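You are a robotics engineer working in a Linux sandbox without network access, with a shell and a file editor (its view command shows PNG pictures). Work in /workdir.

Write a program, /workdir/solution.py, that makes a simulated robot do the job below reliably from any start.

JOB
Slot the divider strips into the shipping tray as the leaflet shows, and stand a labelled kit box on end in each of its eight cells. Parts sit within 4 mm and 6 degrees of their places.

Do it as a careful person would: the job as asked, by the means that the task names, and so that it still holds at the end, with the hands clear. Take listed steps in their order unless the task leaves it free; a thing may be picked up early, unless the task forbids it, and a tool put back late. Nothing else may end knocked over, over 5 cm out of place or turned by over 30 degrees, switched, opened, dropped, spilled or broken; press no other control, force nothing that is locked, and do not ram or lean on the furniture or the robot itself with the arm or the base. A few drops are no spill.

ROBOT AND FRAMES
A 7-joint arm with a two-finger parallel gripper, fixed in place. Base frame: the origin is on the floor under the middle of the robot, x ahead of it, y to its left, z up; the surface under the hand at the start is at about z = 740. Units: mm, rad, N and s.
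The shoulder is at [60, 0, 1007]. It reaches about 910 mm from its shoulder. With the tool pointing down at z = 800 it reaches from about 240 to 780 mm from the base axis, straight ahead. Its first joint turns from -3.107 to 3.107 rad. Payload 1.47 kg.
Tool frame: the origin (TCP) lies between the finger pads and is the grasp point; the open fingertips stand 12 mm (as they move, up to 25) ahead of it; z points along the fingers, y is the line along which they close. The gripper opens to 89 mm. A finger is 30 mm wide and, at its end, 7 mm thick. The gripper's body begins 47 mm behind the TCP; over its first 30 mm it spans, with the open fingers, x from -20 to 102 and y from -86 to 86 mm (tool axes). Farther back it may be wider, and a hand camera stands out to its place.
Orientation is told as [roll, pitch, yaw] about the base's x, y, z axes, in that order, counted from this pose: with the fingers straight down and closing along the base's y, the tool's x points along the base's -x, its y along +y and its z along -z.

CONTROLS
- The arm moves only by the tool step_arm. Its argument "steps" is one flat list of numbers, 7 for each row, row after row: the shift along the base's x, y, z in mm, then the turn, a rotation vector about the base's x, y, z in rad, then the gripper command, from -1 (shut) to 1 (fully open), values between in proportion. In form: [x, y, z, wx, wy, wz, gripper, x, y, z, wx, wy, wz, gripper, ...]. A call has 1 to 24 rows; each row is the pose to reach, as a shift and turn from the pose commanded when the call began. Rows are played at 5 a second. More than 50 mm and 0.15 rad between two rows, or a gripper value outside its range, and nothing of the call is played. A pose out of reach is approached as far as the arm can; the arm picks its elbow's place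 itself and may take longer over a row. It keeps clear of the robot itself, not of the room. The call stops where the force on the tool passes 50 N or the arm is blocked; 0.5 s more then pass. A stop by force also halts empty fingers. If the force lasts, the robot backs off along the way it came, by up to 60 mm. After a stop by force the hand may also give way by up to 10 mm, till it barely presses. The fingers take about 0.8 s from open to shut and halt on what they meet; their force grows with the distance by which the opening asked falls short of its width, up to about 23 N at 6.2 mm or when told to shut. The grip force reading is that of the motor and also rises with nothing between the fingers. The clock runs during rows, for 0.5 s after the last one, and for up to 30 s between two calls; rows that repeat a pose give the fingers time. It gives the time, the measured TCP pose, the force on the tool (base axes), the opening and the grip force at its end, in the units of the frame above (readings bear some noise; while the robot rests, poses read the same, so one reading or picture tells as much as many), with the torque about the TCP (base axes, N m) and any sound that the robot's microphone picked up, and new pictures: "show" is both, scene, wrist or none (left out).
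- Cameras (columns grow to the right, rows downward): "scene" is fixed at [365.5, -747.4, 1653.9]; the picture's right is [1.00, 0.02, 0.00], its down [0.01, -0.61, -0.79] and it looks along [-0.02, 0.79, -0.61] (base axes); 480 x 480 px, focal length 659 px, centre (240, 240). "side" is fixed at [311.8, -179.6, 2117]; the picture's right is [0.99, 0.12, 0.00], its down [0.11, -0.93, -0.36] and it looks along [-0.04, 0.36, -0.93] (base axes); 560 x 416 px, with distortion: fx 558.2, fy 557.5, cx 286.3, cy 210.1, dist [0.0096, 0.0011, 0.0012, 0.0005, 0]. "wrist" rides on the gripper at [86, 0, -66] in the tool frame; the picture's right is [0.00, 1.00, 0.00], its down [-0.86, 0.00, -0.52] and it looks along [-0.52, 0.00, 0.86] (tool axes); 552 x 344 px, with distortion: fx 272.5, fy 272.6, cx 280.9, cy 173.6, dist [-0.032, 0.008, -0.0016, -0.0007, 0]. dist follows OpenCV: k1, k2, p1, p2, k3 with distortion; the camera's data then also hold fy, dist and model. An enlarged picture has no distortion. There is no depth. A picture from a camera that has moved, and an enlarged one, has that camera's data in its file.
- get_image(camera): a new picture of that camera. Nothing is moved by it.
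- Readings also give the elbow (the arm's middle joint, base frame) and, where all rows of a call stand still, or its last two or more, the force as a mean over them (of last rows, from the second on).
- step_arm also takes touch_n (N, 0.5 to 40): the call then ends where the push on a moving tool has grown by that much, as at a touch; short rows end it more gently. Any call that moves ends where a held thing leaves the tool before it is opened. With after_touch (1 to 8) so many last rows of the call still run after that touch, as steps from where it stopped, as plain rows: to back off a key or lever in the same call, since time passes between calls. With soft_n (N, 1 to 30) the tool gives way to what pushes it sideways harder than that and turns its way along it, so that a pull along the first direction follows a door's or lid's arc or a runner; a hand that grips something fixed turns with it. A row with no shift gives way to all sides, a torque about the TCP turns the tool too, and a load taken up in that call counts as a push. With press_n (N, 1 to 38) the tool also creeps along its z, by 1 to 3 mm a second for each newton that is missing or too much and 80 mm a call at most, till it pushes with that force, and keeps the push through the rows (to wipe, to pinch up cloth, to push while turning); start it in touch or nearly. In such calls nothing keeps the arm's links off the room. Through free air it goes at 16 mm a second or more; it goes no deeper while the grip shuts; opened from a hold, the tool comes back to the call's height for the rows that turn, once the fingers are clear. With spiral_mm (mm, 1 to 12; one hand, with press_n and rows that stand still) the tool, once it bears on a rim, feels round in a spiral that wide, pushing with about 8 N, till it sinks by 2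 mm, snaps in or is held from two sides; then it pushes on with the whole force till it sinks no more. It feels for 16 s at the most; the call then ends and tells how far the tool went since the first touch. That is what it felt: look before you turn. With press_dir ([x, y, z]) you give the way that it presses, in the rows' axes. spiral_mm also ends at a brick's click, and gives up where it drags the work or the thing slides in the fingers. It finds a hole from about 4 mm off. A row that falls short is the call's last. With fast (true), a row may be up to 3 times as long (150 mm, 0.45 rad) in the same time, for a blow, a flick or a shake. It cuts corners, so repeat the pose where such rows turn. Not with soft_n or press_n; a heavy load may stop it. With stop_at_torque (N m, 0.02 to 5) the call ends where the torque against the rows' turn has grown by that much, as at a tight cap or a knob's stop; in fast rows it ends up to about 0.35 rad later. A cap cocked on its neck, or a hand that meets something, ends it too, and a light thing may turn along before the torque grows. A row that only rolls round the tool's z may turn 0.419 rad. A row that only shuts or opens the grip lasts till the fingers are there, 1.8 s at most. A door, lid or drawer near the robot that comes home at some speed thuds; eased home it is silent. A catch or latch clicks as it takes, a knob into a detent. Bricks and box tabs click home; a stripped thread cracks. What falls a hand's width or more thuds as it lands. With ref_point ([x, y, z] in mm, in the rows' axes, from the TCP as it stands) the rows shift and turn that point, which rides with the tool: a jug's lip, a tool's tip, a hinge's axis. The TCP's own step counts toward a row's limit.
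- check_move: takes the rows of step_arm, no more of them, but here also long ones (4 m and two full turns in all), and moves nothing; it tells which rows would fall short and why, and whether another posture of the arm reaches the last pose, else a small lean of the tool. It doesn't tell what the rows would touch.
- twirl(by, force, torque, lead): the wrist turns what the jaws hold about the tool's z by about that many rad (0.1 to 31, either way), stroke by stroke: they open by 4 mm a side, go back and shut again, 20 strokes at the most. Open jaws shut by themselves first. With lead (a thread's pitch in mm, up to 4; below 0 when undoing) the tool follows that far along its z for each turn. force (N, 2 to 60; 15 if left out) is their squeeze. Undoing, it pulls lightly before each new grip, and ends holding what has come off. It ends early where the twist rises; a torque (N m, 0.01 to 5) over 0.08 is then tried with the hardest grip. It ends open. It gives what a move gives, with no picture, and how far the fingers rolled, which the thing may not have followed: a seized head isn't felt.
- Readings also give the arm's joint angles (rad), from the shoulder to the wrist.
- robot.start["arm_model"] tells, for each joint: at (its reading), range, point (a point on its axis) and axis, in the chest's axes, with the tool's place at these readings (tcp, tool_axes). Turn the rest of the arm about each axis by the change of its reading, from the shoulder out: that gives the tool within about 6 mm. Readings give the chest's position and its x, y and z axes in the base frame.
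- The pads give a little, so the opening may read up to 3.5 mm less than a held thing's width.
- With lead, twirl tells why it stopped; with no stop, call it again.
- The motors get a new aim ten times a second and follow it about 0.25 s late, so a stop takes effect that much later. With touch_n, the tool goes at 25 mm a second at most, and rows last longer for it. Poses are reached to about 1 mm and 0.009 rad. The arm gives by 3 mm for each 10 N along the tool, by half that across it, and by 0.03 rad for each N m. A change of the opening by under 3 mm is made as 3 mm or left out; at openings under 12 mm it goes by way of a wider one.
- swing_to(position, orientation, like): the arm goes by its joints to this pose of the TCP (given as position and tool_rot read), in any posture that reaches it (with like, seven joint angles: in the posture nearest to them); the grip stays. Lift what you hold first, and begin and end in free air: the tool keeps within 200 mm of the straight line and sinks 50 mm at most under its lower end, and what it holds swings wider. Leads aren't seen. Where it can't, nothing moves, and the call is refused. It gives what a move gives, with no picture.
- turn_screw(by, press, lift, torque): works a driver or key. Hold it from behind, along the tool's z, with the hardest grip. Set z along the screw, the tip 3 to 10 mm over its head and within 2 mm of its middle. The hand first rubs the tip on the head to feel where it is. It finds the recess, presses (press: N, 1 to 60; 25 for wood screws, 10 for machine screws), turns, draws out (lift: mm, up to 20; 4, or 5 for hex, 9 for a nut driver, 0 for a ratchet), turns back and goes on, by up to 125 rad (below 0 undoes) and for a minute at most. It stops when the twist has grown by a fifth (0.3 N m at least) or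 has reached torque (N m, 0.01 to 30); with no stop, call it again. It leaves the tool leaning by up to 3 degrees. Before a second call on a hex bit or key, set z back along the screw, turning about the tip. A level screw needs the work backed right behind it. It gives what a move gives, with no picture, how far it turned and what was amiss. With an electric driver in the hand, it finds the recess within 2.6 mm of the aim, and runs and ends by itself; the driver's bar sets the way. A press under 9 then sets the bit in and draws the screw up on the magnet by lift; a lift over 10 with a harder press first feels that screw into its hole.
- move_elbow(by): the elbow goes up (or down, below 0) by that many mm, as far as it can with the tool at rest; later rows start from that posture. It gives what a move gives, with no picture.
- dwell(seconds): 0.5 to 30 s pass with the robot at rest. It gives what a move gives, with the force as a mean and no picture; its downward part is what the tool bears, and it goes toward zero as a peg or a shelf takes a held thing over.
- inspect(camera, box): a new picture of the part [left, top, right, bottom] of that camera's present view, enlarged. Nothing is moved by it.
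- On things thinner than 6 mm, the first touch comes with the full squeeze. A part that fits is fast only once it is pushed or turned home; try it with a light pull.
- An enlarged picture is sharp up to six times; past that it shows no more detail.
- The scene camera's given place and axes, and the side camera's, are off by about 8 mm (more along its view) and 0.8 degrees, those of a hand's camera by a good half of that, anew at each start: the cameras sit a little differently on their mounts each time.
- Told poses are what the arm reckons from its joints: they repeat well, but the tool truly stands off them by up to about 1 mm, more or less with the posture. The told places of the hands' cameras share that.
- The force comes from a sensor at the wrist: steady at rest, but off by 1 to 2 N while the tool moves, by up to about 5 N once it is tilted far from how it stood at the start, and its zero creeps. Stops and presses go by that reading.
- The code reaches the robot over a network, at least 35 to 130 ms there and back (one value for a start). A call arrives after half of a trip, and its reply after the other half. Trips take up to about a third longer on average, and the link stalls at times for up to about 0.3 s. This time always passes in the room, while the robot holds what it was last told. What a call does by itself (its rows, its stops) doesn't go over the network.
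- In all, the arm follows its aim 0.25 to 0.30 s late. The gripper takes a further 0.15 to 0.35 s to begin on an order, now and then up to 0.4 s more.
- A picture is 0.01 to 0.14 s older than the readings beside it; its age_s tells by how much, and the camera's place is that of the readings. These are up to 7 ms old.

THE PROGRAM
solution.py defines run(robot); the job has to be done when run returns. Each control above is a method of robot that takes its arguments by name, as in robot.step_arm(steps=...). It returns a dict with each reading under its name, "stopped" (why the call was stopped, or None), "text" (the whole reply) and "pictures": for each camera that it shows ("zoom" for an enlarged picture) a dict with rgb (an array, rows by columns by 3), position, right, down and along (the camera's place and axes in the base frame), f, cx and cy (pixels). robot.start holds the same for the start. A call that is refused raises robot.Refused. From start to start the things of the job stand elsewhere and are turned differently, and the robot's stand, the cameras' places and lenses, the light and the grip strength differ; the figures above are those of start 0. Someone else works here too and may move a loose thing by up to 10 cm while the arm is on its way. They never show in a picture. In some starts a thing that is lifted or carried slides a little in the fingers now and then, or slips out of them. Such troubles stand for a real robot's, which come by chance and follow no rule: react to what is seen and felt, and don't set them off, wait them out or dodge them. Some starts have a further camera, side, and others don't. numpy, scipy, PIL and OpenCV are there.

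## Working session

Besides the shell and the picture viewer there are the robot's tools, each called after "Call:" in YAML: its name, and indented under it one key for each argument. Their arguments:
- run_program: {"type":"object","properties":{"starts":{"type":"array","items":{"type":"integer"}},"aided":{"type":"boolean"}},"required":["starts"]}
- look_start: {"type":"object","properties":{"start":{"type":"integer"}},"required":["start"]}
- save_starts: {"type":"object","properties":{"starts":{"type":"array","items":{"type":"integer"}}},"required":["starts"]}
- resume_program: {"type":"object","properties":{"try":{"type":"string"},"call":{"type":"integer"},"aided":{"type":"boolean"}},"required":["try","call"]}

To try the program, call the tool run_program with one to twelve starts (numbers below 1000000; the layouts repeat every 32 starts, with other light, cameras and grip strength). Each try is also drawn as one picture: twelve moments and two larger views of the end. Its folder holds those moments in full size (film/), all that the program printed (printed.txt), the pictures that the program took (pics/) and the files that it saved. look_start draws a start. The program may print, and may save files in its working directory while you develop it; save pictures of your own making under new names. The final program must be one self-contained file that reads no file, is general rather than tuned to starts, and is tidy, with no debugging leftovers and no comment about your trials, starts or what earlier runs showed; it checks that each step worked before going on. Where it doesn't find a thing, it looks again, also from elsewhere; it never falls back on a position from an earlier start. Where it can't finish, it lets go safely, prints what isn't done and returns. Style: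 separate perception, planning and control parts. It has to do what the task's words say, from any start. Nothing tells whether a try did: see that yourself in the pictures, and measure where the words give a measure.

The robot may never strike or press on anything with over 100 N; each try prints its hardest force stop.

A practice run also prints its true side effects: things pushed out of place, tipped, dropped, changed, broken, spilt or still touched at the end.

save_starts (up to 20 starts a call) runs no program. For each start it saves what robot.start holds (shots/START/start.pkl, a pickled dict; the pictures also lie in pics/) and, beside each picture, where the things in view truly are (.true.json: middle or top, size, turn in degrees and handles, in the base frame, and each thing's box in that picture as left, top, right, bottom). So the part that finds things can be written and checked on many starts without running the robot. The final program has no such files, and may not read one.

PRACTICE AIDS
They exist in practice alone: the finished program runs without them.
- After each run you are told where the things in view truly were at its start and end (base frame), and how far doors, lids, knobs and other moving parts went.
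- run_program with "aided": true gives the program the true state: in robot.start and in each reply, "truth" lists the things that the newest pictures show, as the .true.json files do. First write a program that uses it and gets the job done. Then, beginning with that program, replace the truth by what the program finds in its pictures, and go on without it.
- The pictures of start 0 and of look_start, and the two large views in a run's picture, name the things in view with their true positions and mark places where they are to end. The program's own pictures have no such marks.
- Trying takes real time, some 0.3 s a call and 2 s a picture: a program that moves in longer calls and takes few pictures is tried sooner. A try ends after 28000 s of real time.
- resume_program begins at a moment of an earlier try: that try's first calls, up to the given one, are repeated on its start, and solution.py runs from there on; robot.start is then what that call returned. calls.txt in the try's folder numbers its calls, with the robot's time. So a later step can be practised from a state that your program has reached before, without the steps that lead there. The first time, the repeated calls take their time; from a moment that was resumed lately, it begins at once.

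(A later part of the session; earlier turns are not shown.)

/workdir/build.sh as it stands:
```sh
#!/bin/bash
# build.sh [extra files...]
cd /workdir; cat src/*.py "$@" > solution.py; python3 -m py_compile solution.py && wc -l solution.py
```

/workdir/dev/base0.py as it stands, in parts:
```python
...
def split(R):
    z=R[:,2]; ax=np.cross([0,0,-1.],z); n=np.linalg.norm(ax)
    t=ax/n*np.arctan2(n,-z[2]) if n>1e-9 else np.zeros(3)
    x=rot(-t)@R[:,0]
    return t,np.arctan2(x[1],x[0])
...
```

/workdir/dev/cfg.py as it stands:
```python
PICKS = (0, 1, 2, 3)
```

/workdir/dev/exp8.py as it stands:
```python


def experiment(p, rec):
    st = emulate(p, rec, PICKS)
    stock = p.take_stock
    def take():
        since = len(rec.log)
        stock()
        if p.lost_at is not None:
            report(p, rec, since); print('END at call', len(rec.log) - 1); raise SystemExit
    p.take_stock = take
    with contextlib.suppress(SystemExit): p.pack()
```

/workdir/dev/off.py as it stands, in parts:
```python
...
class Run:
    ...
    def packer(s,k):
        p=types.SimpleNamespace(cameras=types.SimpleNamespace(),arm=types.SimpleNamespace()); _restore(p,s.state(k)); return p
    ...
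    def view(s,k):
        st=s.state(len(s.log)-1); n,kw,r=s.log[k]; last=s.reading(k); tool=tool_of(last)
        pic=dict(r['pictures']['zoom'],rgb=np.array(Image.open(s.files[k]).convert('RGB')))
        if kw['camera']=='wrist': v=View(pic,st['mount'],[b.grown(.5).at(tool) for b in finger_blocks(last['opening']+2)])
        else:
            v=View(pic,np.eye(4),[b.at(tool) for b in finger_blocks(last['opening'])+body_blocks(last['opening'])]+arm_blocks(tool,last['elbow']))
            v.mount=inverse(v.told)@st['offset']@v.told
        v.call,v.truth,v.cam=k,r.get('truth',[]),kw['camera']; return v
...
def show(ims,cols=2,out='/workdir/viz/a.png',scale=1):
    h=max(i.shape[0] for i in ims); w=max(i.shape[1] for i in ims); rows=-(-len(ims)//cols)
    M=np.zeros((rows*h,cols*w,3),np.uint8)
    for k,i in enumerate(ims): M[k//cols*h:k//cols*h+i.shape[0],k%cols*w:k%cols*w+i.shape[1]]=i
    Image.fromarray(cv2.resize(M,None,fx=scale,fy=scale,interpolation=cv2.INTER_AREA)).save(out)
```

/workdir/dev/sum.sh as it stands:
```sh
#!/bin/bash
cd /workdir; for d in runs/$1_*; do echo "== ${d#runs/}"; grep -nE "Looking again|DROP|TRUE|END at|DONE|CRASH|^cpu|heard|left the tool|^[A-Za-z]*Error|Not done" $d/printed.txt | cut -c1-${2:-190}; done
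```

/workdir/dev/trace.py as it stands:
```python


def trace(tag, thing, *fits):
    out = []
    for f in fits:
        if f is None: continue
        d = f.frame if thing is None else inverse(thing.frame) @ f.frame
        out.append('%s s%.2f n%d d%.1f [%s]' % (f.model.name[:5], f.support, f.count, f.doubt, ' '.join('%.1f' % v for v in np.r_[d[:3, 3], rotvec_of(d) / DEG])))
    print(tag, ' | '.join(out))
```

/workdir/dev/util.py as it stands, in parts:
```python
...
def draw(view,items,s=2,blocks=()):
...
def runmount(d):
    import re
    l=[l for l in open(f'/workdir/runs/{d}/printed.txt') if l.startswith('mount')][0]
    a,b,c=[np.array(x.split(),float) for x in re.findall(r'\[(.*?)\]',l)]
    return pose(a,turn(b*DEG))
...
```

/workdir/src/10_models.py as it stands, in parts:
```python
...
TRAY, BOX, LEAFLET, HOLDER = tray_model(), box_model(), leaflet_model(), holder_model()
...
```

Call:
run_program:
  starts: [44,45,46,47,48,49,50,51,64,65,66,67]
  aided: true

```text
start 44: the program ran to its end; ended at 258 s after 157 calls; force stops 0; side effects: none; picture: runs/028_start44/film.png
truly, at the start (base frame, mm): shipping tray middle [463.0, 283.0, 775.0], turned -49.0 degrees; white divider strip middle [568.0, 46.0, 789.0], turned -52.0 degrees; beige divider strip middle [615.0, 83.0, 789.0], turned -52.0 degrees; beige divider strip middle [662.0, 120.0, 789.0], turned -52.0 degrees; beige divider strip middle [709.0, 158.0, 789.0], turned -52.0 degrees; labelled kit box middle [219.0, 384.0, 815.0], turned -63.0 degrees; labelled kit box middle [297.0, 423.0, 815.0], turned -34.0 degrees; labelled kit box middle [351.0, 478.0, 815.0], turned -47.0 degrees; labelled kit box middle [406.0, 550.0, 815.0], turned -63.0 degrees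; labelled kit box middle [115.0, 484.0, 815.0], turned -38.0 degrees; labelled kit box middle [152.0, 559.0, 815.0], turned -36.0 degrees; labelled kit box middle [224.0, 601.0, 815.0], turned -51.0 degrees; labelled kit box middle [294.0, 629.0, 815.0], turned -38.0 degrees
truly, at the end (base frame, mm): shipping tray middle [463.0, 283.0, 775.0], turned -49.0 degrees; white divider strip middle [463.0, 283.0, 791.0], turned 41.0 degrees; beige divider strip middle [501.0, 315.0, 791.0], turned -49.0 degrees; beige divider strip middle [463.0, 284.0, 791.0], turned -49.0 degrees; beige divider strip middle [579.0, 193.0, 818.0], turned -64.0 degrees; labelled kit box middle [219.0, 384.0, 815.0], turned -63.0 degrees; labelled kit box middle [297.0, 423.0, 815.0], turned -34.0 degrees; labelled kit box middle [351.0, 478.0, 815.0], turned -47.0 degrees; labelled kit box middle [406.0, 550.0, 815.0], turned -63.0 degrees; labelled kit box middle [115.0, 484.0, 815.0], turned -38.0 degrees; labelled kit box middle [152.0, 559.0, 815.0], turned -36.0 degrees; labelled kit box middle [224.0, 601.0, 815.0], turned -51.0 degrees; labelled kit box middle [294.0, 629.0, 815.0], turned -38.0 degrees

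start 45: the program ran to its end; ended at 138 s after 67 calls; force stops 0; side effects: none; picture: runs/028_start45/film.png
truly, at the start (base frame, mm): shipping tray middle [520.0, 214.0, 775.0], turned -42.0 degrees; white divider strip middle [653.0, -35.0, 789.0], turned -50.0 degrees; beige divider strip middle [699.0, 4.0, 789.0], turned -50.0 degrees; beige divider strip middle [745.0, 42.0, 789.0], turned -50.0 degrees; beige divider strip middle [791.0, 81.0, 789.0], turned -50.0 degrees; labelled kit box middle [294.0, 290.0, 815.0], turned -49.0 degrees; labelled kit box middle [345.0, 375.0, 815.0], turned -45.0 degrees; labelled kit box middle [407.0, 420.0, 815.0], turned -35.0 degrees; labelled kit box middle [518.0, 472.0, 815.0], turned -46.0 degrees; labelled kit box middle [207.0, 394.0, 815.0], turned -25.0 degrees; labelled kit box middle [260.0, 454.0, 815.0], turned -46.0 degrees; labelled kit box middle [276.0, 531.0, 815.0], turned -38.0 degrees; labelled kit box middle [491.0, 610.0, 815.0], turned 79.0 degrees
truly, at the end (base frame, mm): shipping tray middle [520.0, 214.0, 775.0], turned -42.0 degrees; white divider strip middle [595.0, -91.0, 742.0], turned -39.0 degrees; beige divider strip middle [699.0, 4.0, 789.0], turned -50.0 degrees; beige divider strip middle [745.0, 43.0, 789.0], turned -50.0 degrees; beige divider strip middle [791.0, 81.0, 789.0], turned -50.0 degrees; labelled kit box middle [294.0, 290.0, 815.0], turned -49.0 degrees; labelled kit box middle [345.0, 375.0, 815.0], turned -45.0 degrees; labelled kit box middle [407.0, 420.0, 815.0], turned -35.0 degrees; labelled kit box middle [518.0, 472.0, 815.0], turned -46.0 degrees; labelled kit box middle [207.0, 394.0, 815.0], turned -25.0 degrees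; labelled kit box middle [260.0, 454.0, 815.0], turned -46.0 degrees; labelled kit box middle [276.0, 531.0, 815.0], turned -38.0 degrees; labelled kit box middle [491.0, 610.0, 815.0], turned 79.0 degrees

start 46: the program ran to its end; ended at 185 s after 99 calls; force stops 0; side effects: none; picture: runs/028_start46/film.png
truly, at the start (base frame, mm): shipping tray middle [367.0, 314.0, 775.0], turned -44.0 degrees; white divider strip middle [486.0, 49.0, 789.0], turned -40.0 degrees; beige divider strip middle [525.0, 95.0, 789.0], turned -40.0 degrees; beige divider strip middle [564.0, 141.0, 789.0], turned -40.0 degrees; beige divider strip middle [602.0, 187.0, 789.0], turned -40.0 degrees; labelled kit box middle [141.0, 349.0, 815.0], turned -41.0 degrees; labelled kit box middle [183.0, 462.0, 815.0], turned -51.0 degrees; labelled kit box middle [232.0, 520.0, 815.0], turned -44.0 degrees; labelled kit box middle [274.0, 585.0, 815.0], turned -66.0 degrees; labelled kit box middle [47.0, 463.0, 815.0], turned -49.0 degrees; labelled kit box middle [79.0, 562.0, 815.0], turned -65.0 degrees; labelled kit box middle [124.0, 638.0, 815.0], turned -52.0 degrees; labelled kit box middle [329.0, 662.0, 815.0], turned -71.0 degrees; strip holder middle [544.0, 118.0, 751.0], turned -40.0 degrees
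truly, at the end (base frame, mm): shipping tray middle [367.0, 315.0, 775.0], turned -44.0 degrees; white divider strip middle [366.0, 315.0, 791.0], turned 46.0 degrees; beige divider strip middle [523.0, 92.0, 789.0], turned -40.0 degrees; beige divider strip middle [542.0, 139.0, 764.0], turned -40.0 degrees; beige divider strip middle [602.0, 186.0, 789.0], turned -40.0 degrees; labelled kit box middle [141.0, 349.0, 815.0], turned -41.0 degrees; labelled kit box middle [183.0, 462.0, 815.0], turned -51.0 degrees; labelled kit box middle [232.0, 520.0, 815.0], turned -44.0 degrees; labelled kit box middle [274.0, 585.0, 815.0], turned -66.0 degrees; labelled kit box middle [47.0, 463.0, 815.0], turned -49.0 degrees; labelled kit box middle [79.0, 562.0, 815.0], turned -65.0 degrees; labelled kit box middle [124.0, 638.0, 815.0], turned -52.0 degrees; labelled kit box middle [329.0, 662.0, 815.0], turned -71.0 degrees

start 47: the program ran to its end; ended at 235 s after 99 calls; force stops 0; side effects: none; picture: runs/028_start47/film.png
truly, at the start (base frame, mm): shipping tray middle [417.0, 283.0, 775.0], turned -42.0 degrees; white divider strip middle [557.0, 0.0, 789.0], turned -36.0 degrees; beige divider strip middle [592.0, 48.0, 789.0], turned -36.0 degrees; beige divider strip middle [627.0, 97.0, 789.0], turned -36.0 degrees; beige divider strip middle [663.0, 145.0, 789.0], turned -36.0 degrees; labelled kit box middle [153.0, 365.0, 815.0], turned -53.0 degrees; labelled kit box middle [207.0, 448.0, 815.0], turned -38.0 degrees; labelled kit box middle [264.0, 490.0, 815.0], turned -37.0 degrees; labelled kit box middle [343.0, 532.0, 815.0], turned -21.0 degrees; labelled kit box middle [36.0, 487.0, 815.0], turned -36.0 degrees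; labelled kit box middle [117.0, 535.0, 815.0], turned -48.0 degrees; labelled kit box middle [172.0, 595.0, 815.0], turned -45.0 degrees; labelled kit box middle [256.0, 633.0, 815.0], turned -36.0 degrees
truly, at the end (base frame, mm): shipping tray middle [417.0, 283.0, 775.0], turned -42.0 degrees; white divider strip middle [540.0, 142.0, 835.0], turned -21.0 degrees; beige divider strip middle [591.0, 47.0, 789.0], turned -36.0 degrees; beige divider strip middle [627.0, 97.0, 789.0], turned -36.0 degrees; beige divider strip middle [663.0, 145.0, 789.0], turned -36.0 degrees; labelled kit box middle [153.0, 365.0, 815.0], turned -53.0 degrees; labelled kit box middle [207.0, 448.0, 815.0], turned -38.0 degrees; labelled kit box middle [264.0, 490.0, 815.0], turned -37.0 degrees; labelled kit box middle [343.0, 532.0, 815.0], turned -21.0 degrees; labelled kit box middle [36.0, 487.0, 815.0], turned -36.0 degrees; labelled kit box middle [117.0, 535.0, 815.0], turned -48.0 degrees; labelled kit box middle [172.0, 595.0, 815.0], turned -45.0 degrees; labelled kit box middle [256.0, 633.0, 815.0], turned -36.0 degrees

start 48: the program ran to its end; ended at 273 s after 161 calls; force stops 0; side effects: none; picture: runs/028_start48/film.png
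truly, at the start (base frame, mm): shipping tray middle [472.0, 348.0, 775.0], turned -45.0 degrees; white divider strip middle [670.0, 42.0, 789.0], turned -13.0 degrees; beige divider strip middle [684.0, 101.0, 789.0], turned -13.0 degrees; beige divider strip middle [698.0, 159.0, 789.0], turned -13.0 degrees; beige divider strip middle [711.0, 217.0, 789.0], turned -13.0 degrees; labelled kit box middle [234.0, 402.0, 815.0], turned -47.0 degrees; labelled kit box middle [292.0, 448.0, 815.0], turned -39.0 degrees; labelled kit box middle [354.0, 510.0, 815.0], turned -63.0 degrees; labelled kit box middle [503.0, 587.0, 815.0], turned -28.0 degrees; labelled kit box middle [142.0, 505.0, 815.0], turned -41.0 degrees; labelled kit box middle [203.0, 565.0, 815.0], turned -55.0 degrees; labelled kit box middle [233.0, 636.0, 815.0], turned -51.0 degrees; labelled kit box middle [386.0, 689.0, 815.0], turned -33.0 degrees
truly, at the end (base frame, mm): shipping tray middle [473.0, 348.0, 775.0], turned -46.0 degrees; white divider strip middle [473.0, 348.0, 791.0], turned 45.0 degrees; beige divider strip middle [602.0, 138.0, 760.0], turned -20.0 degrees; beige divider strip middle [473.0, 348.0, 791.0], turned -46.0 degrees; beige divider strip middle [509.0, 383.0, 791.0], turned 134.0 degrees; labelled kit box middle [234.0, 402.0, 815.0], turned -47.0 degrees; labelled kit box middle [292.0, 448.0, 815.0], turned -39.0 degrees; labelled kit box middle [354.0, 510.0, 815.0], turned -63.0 degrees; labelled kit box middle [503.0, 587.0, 815.0], turned -28.0 degrees; labelled kit box middle [142.0, 505.0, 815.0], turned -41.0 degrees; labelled kit box middle [203.0, 565.0, 815.0], turned -55.0 degrees; labelled kit box middle [233.0, 636.0, 815.0], turned -51.0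 degrees; labelled kit box middle [386.0, 689.0, 815.0], turned -33.0 degrees

start 49: the program ran to its end; ended at 221 s after 127 calls; force stops 0; side effects: none; picture: runs/028_start49/film.png
truly, at the start (base frame, mm): shipping tray middle [496.0, 284.0, 775.0], turned -45.0 degrees; white divider strip middle [595.0, -2.0, 789.0], turned -35.0 degrees; beige divider strip middle [630.0, 47.0, 789.0], turned -35.0 degrees; beige divider strip middle [664.0, 96.0, 789.0], turned -35.0 degrees; beige divider strip middle [699.0, 145.0, 789.0], turned -35.0 degrees; labelled kit box middle [273.0, 320.0, 815.0], turned -64.0 degrees; labelled kit box middle [321.0, 383.0, 815.0], turned -48.0 degrees; labelled kit box middle [373.0, 448.0, 815.0], turned -61.0 degrees; labelled kit box middle [414.0, 518.0, 815.0], turned -53.0 degrees; labelled kit box middle [174.0, 411.0, 815.0], turned -49.0 degrees; labelled kit box middle [224.0, 486.0, 815.0], turned -50.0 degrees; labelled kit box middle [237.0, 566.0, 815.0], turned -47.0 degrees; labelled kit box middle [406.0, 643.0, 815.0], turned -43.0 degrees
truly, at the end (base frame, mm): shipping tray middle [497.0, 284.0, 775.0], turned -45.0 degrees; white divider strip middle [497.0, 284.0, 791.0], turned 45.0 degrees; beige divider strip middle [630.0, 46.0, 789.0], turned -35.0 degrees; beige divider strip middle [666.0, 188.0, 805.0], turned -38.0 degrees; beige divider strip middle [532.0, 319.0, 791.0], turned -45.0 degrees; labelled kit box middle [273.0, 320.0, 815.0], turned -64.0 degrees; labelled kit box middle [321.0, 383.0, 815.0], turned -48.0 degrees; labelled kit box middle [373.0, 448.0, 815.0], turned -61.0 degrees; labelled kit box middle [414.0, 518.0, 815.0],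 turned -53.0 degrees; labelled kit box middle [174.0, 411.0, 815.0], turned -49.0 degrees; labelled kit box middle [224.0, 486.0, 815.0], turned -50.0 degrees; labelled kit box middle [237.0, 566.0, 815.0], turned -47.0 degrees; labelled kit box middle [406.0, 643.0, 815.0], turned -43.0 degrees

start 50: the program ran to its end; ended at 235 s after 138 calls; force stops 0; side effects: none; picture: runs/028_start50/film.png
truly, at the start (base frame, mm): shipping tray middle [381.0, 283.0, 775.0], turned -32.0 degrees; white divider strip middle [552.0, 20.0, 789.0], turned -32.0 degrees; beige divider strip middle [584.0, 71.0, 789.0], turned -32.0 degrees; beige divider strip middle [615.0, 122.0, 789.0], turned -32.0 degrees; beige divider strip middle [647.0, 173.0, 789.0], turned -32.0 degrees; labelled kit box middle [154.0, 352.0, 815.0], turned -42.0 degrees; labelled kit box middle [182.0, 424.0, 815.0], turned -32.0 degrees; labelled kit box middle [243.0, 483.0, 815.0], turned -64.0 degrees; labelled kit box middle [373.0, 572.0, 815.0], turned -57.0 degrees; labelled kit box middle [59.0, 481.0, 815.0], turned -54.0 degrees; labelled kit box middle [101.0, 535.0, 815.0], turned -48.0 degrees; labelled kit box middle [156.0, 590.0, 815.0], turned -37.0 degrees; labelled kit box middle [293.0, 683.0, 815.0], turned -72.0 degrees; leaflet middle [634.0, 412.0, 873.0], turned -43.0 degrees
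truly, at the end (base frame, mm): shipping tray middle [381.0, 283.0, 775.0], turned -32.0 degrees; white divider strip middle [381.0, 283.0, 791.0], turned 58.0 degrees; beige divider strip middle [583.0, 71.0, 789.0], turned -32.0 degrees; beige divider strip middle [407.0, 325.0, 791.0], turned -32.0 degrees; beige divider strip middle [381.0, 282.0, 791.0], turned -32.0 degrees; labelled kit box middle [154.0, 352.0, 815.0], turned -42.0 degrees; labelled kit box middle [182.0, 424.0, 815.0], turned -32.0 degrees; labelled kit box middle [243.0, 483.0, 815.0], turned -64.0 degrees; labelled kit box middle [373.0, 572.0, 815.0], turned -57.0 degrees; labelled kit box middle [59.0, 481.0, 815.0], turned -54.0 degrees; labelled kit box middle [101.0, 535.0, 815.0], turned -48.0 degrees; labelled kit box middle [156.0, 590.0, 815.0], turned -37.0 degrees; labelled kit box middle [293.0, 683.0, 815.0], turned -72.0 degrees

start 51: the program ran to its end; ended at 215 s after 119 calls; force stops 0; side effects: none; picture: runs/028_start51/film.png
truly, at the start (base frame, mm): shipping tray middle [446.0, 300.0, 775.0], turned -43.0 degrees; white divider strip middle [556.0, 61.0, 789.0], turned -66.0 degrees; beige divider strip middle [611.0, 85.0, 789.0], turned -66.0 degrees; beige divider strip middle [666.0, 109.0, 789.0], turned -66.0 degrees; beige divider strip middle [721.0, 133.0, 789.0], turned -66.0 degrees; labelled kit box middle [236.0, 378.0, 815.0], turned -49.0 degrees; labelled kit box middle [281.0, 451.0, 815.0], turned -45.0 degrees; labelled kit box middle [324.0, 502.0, 815.0], turned -45.0 degrees; labelled kit box middle [475.0, 554.0, 815.0], turned -23.0 degrees; labelled kit box middle [116.0, 458.0, 815.0], turned -45.0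 degrees; labelled kit box middle [157.0, 558.0, 815.0], turned -49.0 degrees; labelled kit box middle [227.0, 582.0, 815.0], turned -49.0 degrees; labelled kit box middle [350.0, 646.0, 815.0], turned -50.0 degrees; leaflet middle [737.0, 359.0, 873.0], turned -46.0 degrees; strip holder middle [639.0, 97.0, 751.0], turned -66.0 degrees
truly, at the end (base frame, mm): shipping tray middle [446.0, 300.0, 775.0], turned -43.0 degrees; white divider strip middle [446.0, 301.0, 791.0], turned 47.0 degrees; beige divider strip middle [616.0, 186.0, 802.0], turned -57.0 degrees; beige divider strip middle [480.0, 337.0, 791.0], turned -43.0 degrees; beige divider strip middle [720.0, 133.0, 789.0], turned -66.0 degrees; labelled kit box middle [236.0, 378.0, 815.0], turned -49.0 degrees; labelled kit box middle [281.0, 451.0, 815.0], turned -45.0 degrees; labelled kit box middle [324.0, 502.0, 815.0], turned -45.0 degrees; labelled kit box middle [475.0, 554.0, 815.0], turned -23.0 degrees; labelled kit box middle [116.0, 458.0, 815.0], turned -45.0 degrees; labelled kit box middle [157.0, 558.0, 815.0], turned -49.0 degrees; labelled kit box middle [227.0, 582.0, 815.0], turned -49.0 degrees; labelled kit box middle [350.0, 646.0, 815.0], turned -50.0 degrees

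start 64: the program ran to its end; ended at 256 s after 148 calls; force stops 0; side effects: none; picture: runs/028_start64/film.png
truly, at the start (base frame, mm): shipping tray middle [355.0, 355.0, 775.0], turned -45.0 degrees; white divider strip middle [497.0, 24.0, 789.0], turned -26.0 degrees; beige divider strip middle [523.0, 78.0, 789.0], turned -26.0 degrees; beige divider strip middle [549.0, 132.0, 789.0], turned -26.0 degrees; beige divider strip middle [575.0, 186.0, 789.0], turned -26.0 degrees; labelled kit box middle [132.0, 364.0, 815.0], turned -38.0 degrees; labelled kit box middle [184.0, 471.0, 815.0], turned -47.0 degrees; labelled kit box middle [233.0, 534.0, 815.0], turned -44.0 degrees; labelled kit box middle [325.0, 629.0, 815.0], turned -72.0 degrees; labelled kit box middle [13.0, 532.0, 815.0], turned -51.0 degrees; labelled kit box middle [53.0, 587.0, 815.0], turned -47.0 degrees; labelled kit box middle [125.0, 631.0, 815.0], turned -59.0 degrees; labelled kit box middle [210.0, 713.0, 815.0], turned -64.0 degrees; leaflet middle [637.0, 411.0, 873.0], turned -44.0 degrees; strip holder middle [536.0, 105.0, 751.0], turned -26.0 degrees
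truly, at the end (base frame, mm): shipping tray middle [356.0, 356.0, 775.0], turned -45.0 degrees; white divider strip middle [356.0, 356.0, 791.0], turned 45.0 degrees; beige divider strip middle [522.0, 76.0, 789.0], turned -26.0 degrees; beige divider strip middle [547.0, 119.0, 764.0], turned -26.0 degrees; beige divider strip middle [392.0, 391.0, 791.0], turned 135.0 degrees; labelled kit box middle [132.0, 364.0, 815.0], turned -38.0 degrees; labelled kit box middle [184.0, 471.0, 815.0], turned -47.0 degrees; labelled kit box middle [233.0, 534.0, 815.0], turned -44.0 degrees; labelled kit box middle [325.0, 629.0, 815.0], turned -72.0 degrees; labelled kit box middle [13.0, 532.0, 815.0], turned -51.0 degrees; labelled kit box middle [53.0, 587.0, 815.0], turned -47.0 degrees; labelled kit box middle [125.0, 631.0, 815.0], turned -59.0 degrees; labelled kit box middle [210.0, 713.0, 815.0], turned -64.0 degrees

start 65: the program ran to its end; ended at 305 s after 186 calls; force stops 0; side effects: none; picture: runs/028_start65/film.png
truly, at the start (base frame, mm): shipping tray middle [438.0, 432.0, 775.0], turned -43.0 degrees; white divider strip middle [562.0, 180.0, 789.0], turned -53.0 degrees; beige divider strip middle [610.0, 216.0, 789.0], turned -53.0 degrees; beige divider strip middle [658.0, 252.0, 789.0], turned -53.0 degrees; beige divider strip middle [706.0, 288.0, 789.0], turned -53.0 degrees; labelled kit box middle [190.0, 453.0, 815.0], turned -32.0 degrees; labelled kit box middle [237.0, 540.0, 815.0], turned -37.0 degrees; labelled kit box middle [290.0, 606.0, 815.0], turned -35.0 degrees; labelled kit box middle [390.0, 672.0, 815.0], turned -47.0 degrees; labelled kit box middle [74.0, 579.0, 815.0], turned 43.0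 degrees; labelled kit box middle [119.0, 665.0, 815.0], turned -47.0 degrees; labelled kit box middle [188.0, 685.0, 815.0], turned -50.0 degrees; labelled kit box middle [246.0, 739.0, 815.0], turned -66.0 degrees
truly, at the end (base frame, mm): shipping tray middle [439.0, 432.0, 775.0], turned -43.0 degrees; white divider strip middle [438.0, 432.0, 791.0], turned 47.0 degrees; beige divider strip middle [439.0, 433.0, 791.0], turned 137.0 degrees; beige divider strip middle [472.0, 469.0, 791.0], turned 137.0 degrees; beige divider strip middle [650.0, 272.0, 764.0], turned -54.0 degrees; labelled kit box middle [190.0, 453.0, 815.0], turned -32.0 degrees; labelled kit box middle [237.0, 540.0, 815.0], turned -37.0 degrees; labelled kit box middle [290.0, 606.0, 815.0], turned -35.0 degrees; labelled kit box middle [390.0, 672.0, 815.0], turned -47.0 degrees; labelled kit box middle [74.0, 579.0, 815.0], turned 43.0 degrees; labelled kit box middle [119.0, 665.0, 815.0], turned -47.0 degrees; labelled kit box middle [188.0, 685.0, 815.0], turned -50.0 degrees; labelled kit box middle [246.0, 739.0, 815.0], turned -66.0 degrees

start 66: the program ran to its end; ended at 233 s after 133 calls; force stops 0; side effects: none; picture: runs/028_start66/film.png
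truly, at the start (base frame, mm): shipping tray middle [390.0, 395.0, 775.0], turned -43.0 degrees; white divider strip middle [525.0, 53.0, 789.0], turned -34.0 degrees; beige divider strip middle [558.0, 103.0, 789.0], turned -34.0 degrees; beige divider strip middle [591.0, 153.0, 789.0], turned -34.0 degrees; beige divider strip middle [624.0, 203.0, 789.0], turned -34.0 degrees; labelled kit box middle [151.0, 404.0, 815.0], turned -62.0 degrees; labelled kit box middle [190.0, 477.0, 815.0], turned -55.0 degrees; labelled kit box middle [244.0, 540.0, 815.0], turned -23.0 degrees; labelled kit box middle [328.0, 627.0, 815.0], turned -17.0 degrees; labelled kit box middle [42.0, 538.0, 815.0], turned -26.0 degrees; labelled kit box middle [101.0, 611.0, 815.0], turned -54.0 degrees; labelled kit box middle [160.0, 654.0, 815.0], turned -46.0 degrees; labelled kit box middle [267.0, 763.0, 815.0], turned -23.0 degrees; strip holder middle [574.0, 128.0, 751.0], turned -34.0 degrees; leaflet middle [642.0, 477.0, 873.0], turned -44.0 degrees
truly, at the end (base frame, mm): shipping tray middle [391.0, 395.0, 775.0], turned -44.0 degrees; white divider strip middle [390.0, 395.0, 791.0], turned 47.0 degrees; beige divider strip middle [558.0, 103.0, 789.0], turned -34.0 degrees; beige divider strip middle [596.0, 152.0, 789.0], turned -34.0 degrees; beige divider strip middle [425.0, 431.0, 791.0], turned 136.0 degrees; labelled kit box middle [151.0, 404.0, 815.0], turned -62.0 degrees; labelled kit box middle [190.0, 477.0, 815.0], turned -55.0 degrees; labelled kit box middle [244.0, 540.0, 815.0], turned -23.0 degrees; labelled kit box middle [328.0, 627.0, 815.0], turned -17.0 degrees; labelled kit box middle [42.0, 538.0, 815.0], turned -26.0 degrees; labelled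 kit box middle [101.0, 611.0, 815.0], turned -54.0 degrees; labelled kit box middle [160.0, 654.0, 815.0], turned -46.0 degrees; labelled kit box middle [267.0, 763.0, 815.0], turned -23.0 degrees

start 67: the program ran to its end; ended at 184 s after 82 calls; force stops 0; side effects: none; picture: runs/028_start67/film.png
truly, at the start (base frame, mm): shipping tray middle [482.0, 255.0, 775.0], turned -29.0 degrees; white divider strip middle [624.0, 14.0, 789.0], turned -51.0 degrees; beige divider strip middle [671.0, 52.0, 789.0], turned -51.0 degrees; beige divider strip middle [718.0, 89.0, 789.0], turned -51.0 degrees; beige divider strip middle [764.0, 127.0, 789.0], turned -51.0 degrees; labelled kit box middle [255.0, 332.0, 815.0], turned -35.0 degrees; labelled kit box middle [295.0, 399.0, 815.0], turned -45.0 degrees; labelled kit box middle [360.0, 440.0, 815.0], turned -47.0 degrees; labelled kit box middle [444.0, 516.0, 815.0], turned -34.0 degrees; labelled kit box middle [126.0, 463.0, 815.0], turned -32.0 degrees; labelled kit box middle [229.0, 502.0, 815.0], turned -45.0 degrees; labelled kit box middle [284.0, 553.0, 815.0], turned -43.0 degrees; labelled kit box middle [398.0, 677.0, 815.0], turned -62.0 degrees
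truly, at the end (base frame, mm): shipping tray middle [482.0, 255.0, 775.0], turned -29.0 degrees; white divider strip middle [538.0, 82.0, 790.0], turned -6.0 degrees; beige divider strip middle [673.0, 53.0, 789.0], turned -51.0 degrees; beige divider strip middle [718.0, 89.0, 789.0], turned -51.0 degrees; beige divider strip middle [765.0, 127.0, 789.0], turned -51.0 degrees; labelled kit box middle [255.0, 332.0, 815.0], turned -35.0 degrees; labelled kit box middle [295.0, 399.0, 815.0], turned -45.0 degrees; labelled kit box middle [360.0, 440.0, 815.0], turned -47.0 degrees; labelled kit box middle [444.0, 516.0, 815.0], turned -34.0 degrees; labelled kit box middle [126.0, 463.0, 815.0], turned -32.0 degrees; labelled kit box middle [229.0, 502.0, 815.0], turned -45.0 degrees; labelled kit box middle [284.0, 553.0, 815.0], turned -43.0 degrees; labelled kit box middle [398.0, 677.0, 815.0], turned -62.0 degrees; strip holder middle [694.0, 71.0, 751.0], turned -51.0 degrees
```

```bash
cd /workdir && dev/sum.sh 028 220 | grep -vE "plan|cpu|heard|emulated"; ls runs/028_start44 runs/028_start44/film
```

```text
== 028_start44
150:DROP at call 128 [ 72.62  14.99 117.63]
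185:TRUE beige divide tray frame [144.  28.  78.] r 554 tilt 84 [761.0, 875.0] found ('beige', array([0.4, 0.7, 0.3]), 84, 62)
186:END at call 157
== 028_start45
57:DROP at call 38 [ 190.28 -106.03   91.29]
101:TRUE white divide tray frame [ 259. -179.    2.] r 543 tilt 90 [740.0, 744.0] found ('white', array([0.8, 0.3, 0.4]), 90, 90)
102:END at call 67
== 028_start46
91:DROP at call 70 [167.5   40.19 116.07]
132:TRUE beige divide tray frame [249.  -6.  24.] r 502 tilt 90 [762.0, 766.0] found ('beige', array([0.8, 0.5, 0.3]), 90, 90)
133:END at call 99
== 028_start47
58:DROP at call 39 [152.77 -35.34 121.87]
170:TRUE white divide tray frame [186. -25.  95.] r 501 tilt 90 [833.0, 837.0] found ('white', array([-0.2,  0.4,  0.6]), 89, 89)
171:END at call 99
== 028_start48
154:DROP at call 132 [142.61 -14.33 117.47]
189:TRUE beige divide tray frame [240. -55.  20.] r 559 tilt 91 [740.0, 779.0] found ('beige', array([ 0.5,  0.1, -0.2]), 91, 81)
190:END at call 161
== 028_start49
119:DROP at call 98 [111.84   8.59 116.91]
157:TRUE beige divide tray frame [187.  52.  65.] r 634 tilt 90 [762.0, 848.0] found ('beige', array([ 0.3, -0.4,  0.3]), 90, 68)
158:END at call 127
== 028_start50
131:DROP at call 109 [ -0.38   0.67 117.36]
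166:END at call 138
== 028_start51
111:DROP at call 90 [121.11  -3.55 117.29]
157:TRUE beige divide tray frame [202.  32.  62.] r 586 tilt 90 [762.0, 842.0] found ('beige', array([-0.7, -0.2,  0.5]), 90, 70)
158:END at call 119
== 028_start64
142:DROP at call 119 [254.01 -15.02 116.51]
180:TRUE beige divide tray frame [303. -32.  24.] r 501 tilt 90 [762.0, 766.0] found ('beige', array([-0.3,  0. ,  0.3]), 91, 89)
181:END at call 148
== 028_start65
180:DROP at call 157 [221.29  59.52 117.01]
215:TRUE beige divide tray frame [265.  25.  24.] r 650 tilt 90 [762.0, 766.0] found ('beige', array([-0.6,  0.9,  0.6]), 90, 90)
216:END at call 186
== 028_start66
126:DROP at call 104 [268.   -28.77 116.59]
165:END at call 133
== 028_start67
57:DROP at call 38 [  83.22 -139.57   91.79]
136:TRUE white divide tray frame [ 133. -125.   50.] r 485 tilt 44 [740.0, 840.0] found ('white', array([-0.2,  0.2, -0.1]), 43, 42)
137:END at call 82
runs/028_start44:
calls.txt
film
film.png
first.pkl
log.pkl
pics
printed.txt
solution.py

runs/028_start44/film:
00_0s.png
01_15s.png
02_36s.png
03_76s.png
04_93s.png
05_106s.png
06_131s.png
07_150s.png
08_177s.png
09_198s.png
10_236s.png
11_258s.png
```

```bash
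cd /workdir && cat > dev/ends.py <<'EOF'
import sys,glob
from PIL import Image
import numpy as np
fs=[sorted(glob.glob(d+'/film/*.png'))[-1] for a in sys.argv[2:] for d in sorted(glob.glob(f'/workdir/runs/{a}*'))]
box=eval(sys.argv[1])
from PIL import ImageDraw
ims=[]
for f in fs:
    im=Image.open(f).convert('RGB'); s=im.size[1]/480
    im=im.crop([int(v*s) for v in box]).resize((400,int(400*(box[3]-box[1])/(box[2]-box[0]))),Image.LANCZOS); ImageDraw.Draw(im).text((3,3),f.split('/')[-3],fill=(255,255,0)); ims.append(im)
cols=min(4,len(ims)); w,h=ims[0].size; M=Image.new('RGB',(w*cols,h*-(-len(ims)//cols)))
for k,im in enumerate(ims): M.paste(im,(k%cols*w,k//cols*h))
M.save('/workdir/viz/a.png'); print(Image.open(fs[0]).size,M.size)
EOF
python3 dev/ends.py "(150,160,480,440)" 028
```

```text
(640, 400) (1600, 1017)
```

View /workdir/viz/a.png

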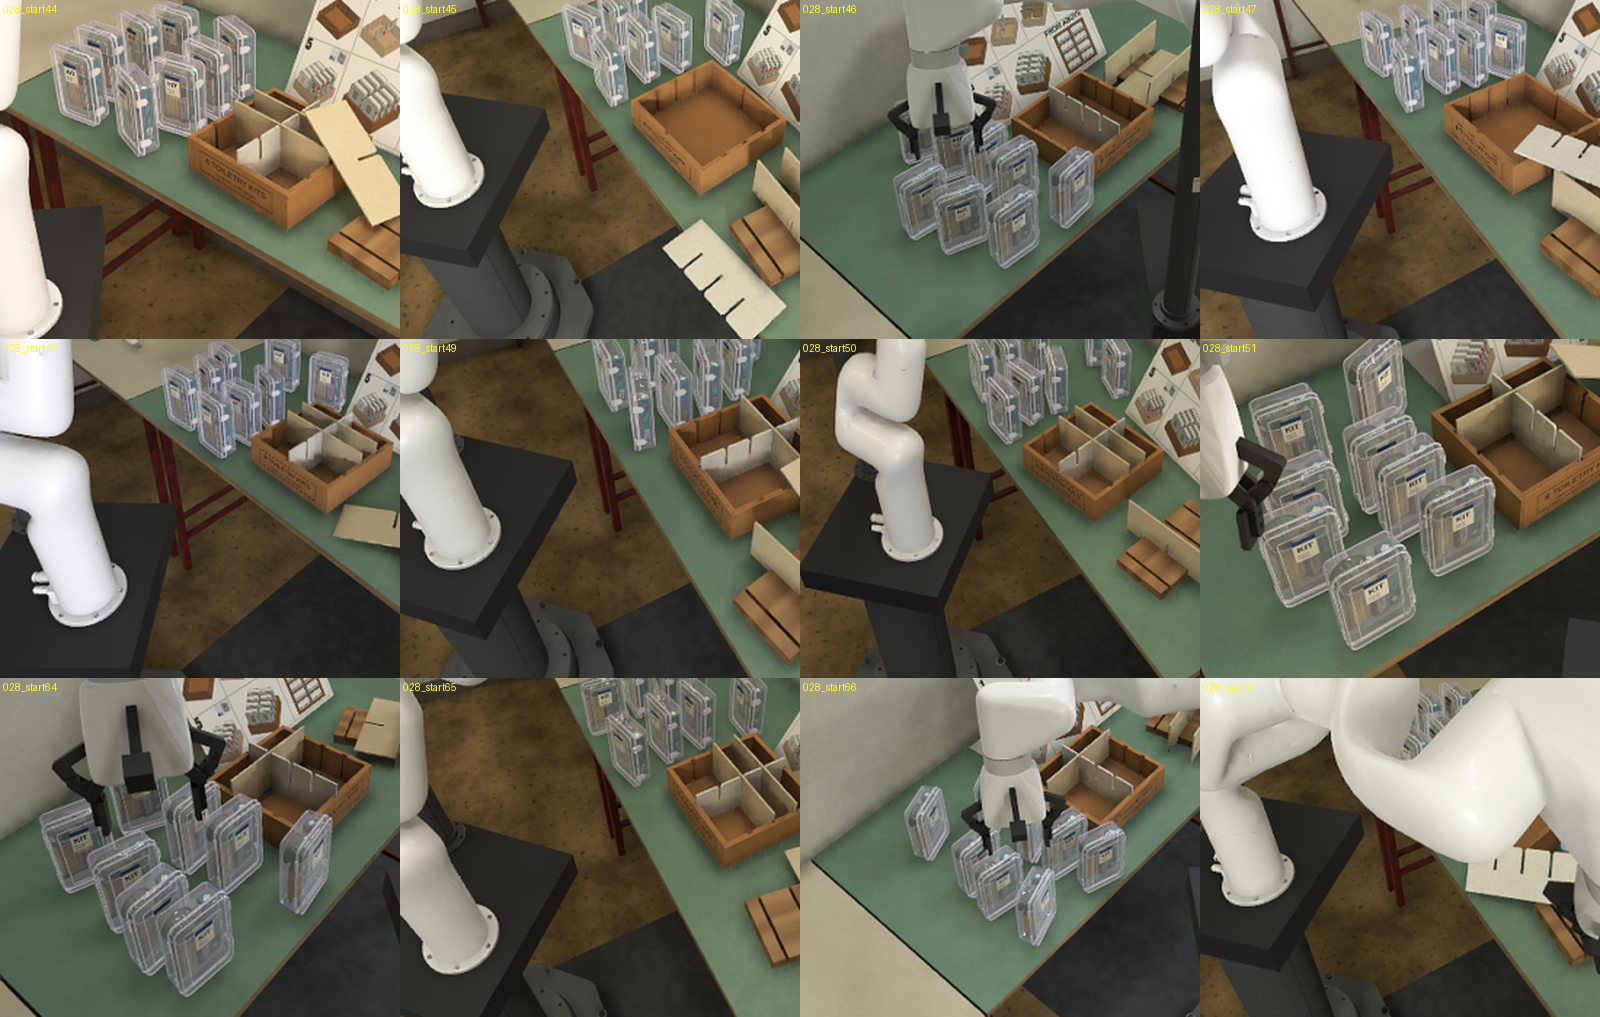

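```bash
cd /workdir && cat > dev/t8.py <<'EOF'
exec(open('/workdir/dev/off.py').read())
import re
ims=[]
for d in sorted(x.split('/')[-1] for a in sys.argv[1:] for x in glob.glob(f'/workdir/runs/{a}*')):
    txt=open(f'/workdir/runs/{d}/printed.txt').read()
    if 'TRUE' not in txt: continue
    R=Run(d); k=int(re.search(r'DROP at call (\d+)',txt)[1]); sc=R.packer(len(R.log)-1).scene
    L=[t for t in sc.loose if not t.upright]
    v=R.view([s for s in R.shots if s>k][1])
    ims.append(draw(v,[(t.model,t.frame) for t in L+[sc.fixtures[m] for m in sc.fixtures if m is HOLDER]],s=1))
    cv2.putText(ims[-1],d,(5,20),0,.7,(255,255,0),2)
show(ims,3,scale=.8)
EOF
python3 dev/t8.py 028
```

```text
(no output)
```

View /workdir/viz/a.png

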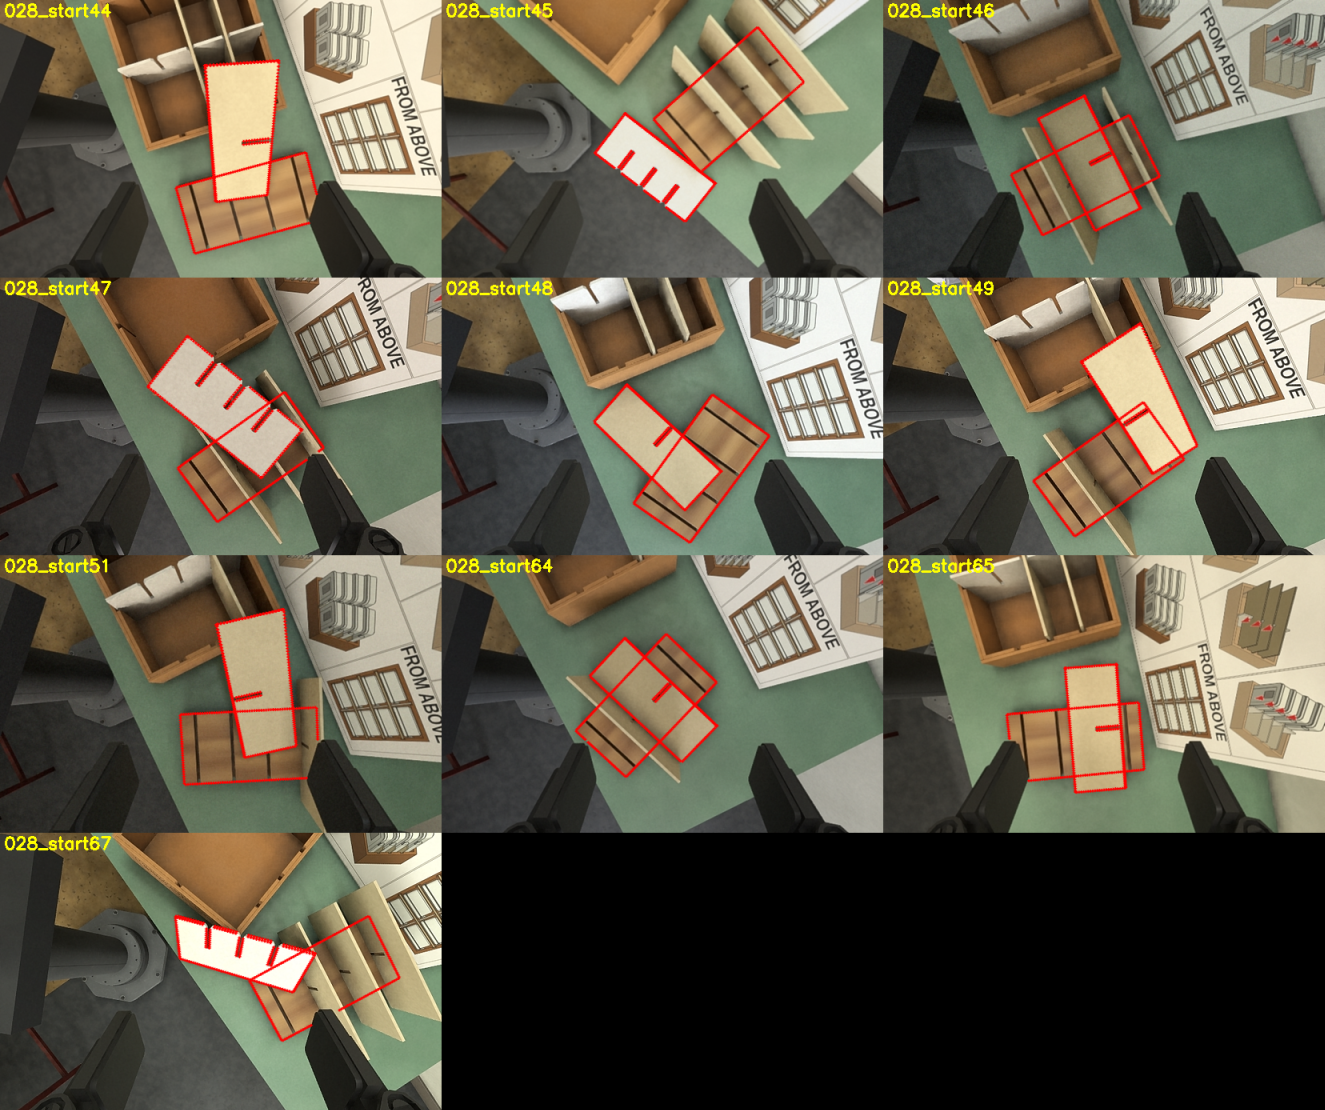

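```bash
cd /workdir && sed -i 's/emulate(p, rec, PICKS)/emulate(p, rec, PICKS, span=SPAN)/' dev/exp8.py && echo "PICKS, SPAN = (4, 5, 6, 7, 8, 9), (4.5, 9.5)" > dev/cfg.py; ./build.sh dev/trace.py dev/drop.py dev/cfg.py dev/exp8.py dev/harness.py
```

```text
1834 solution.py
```

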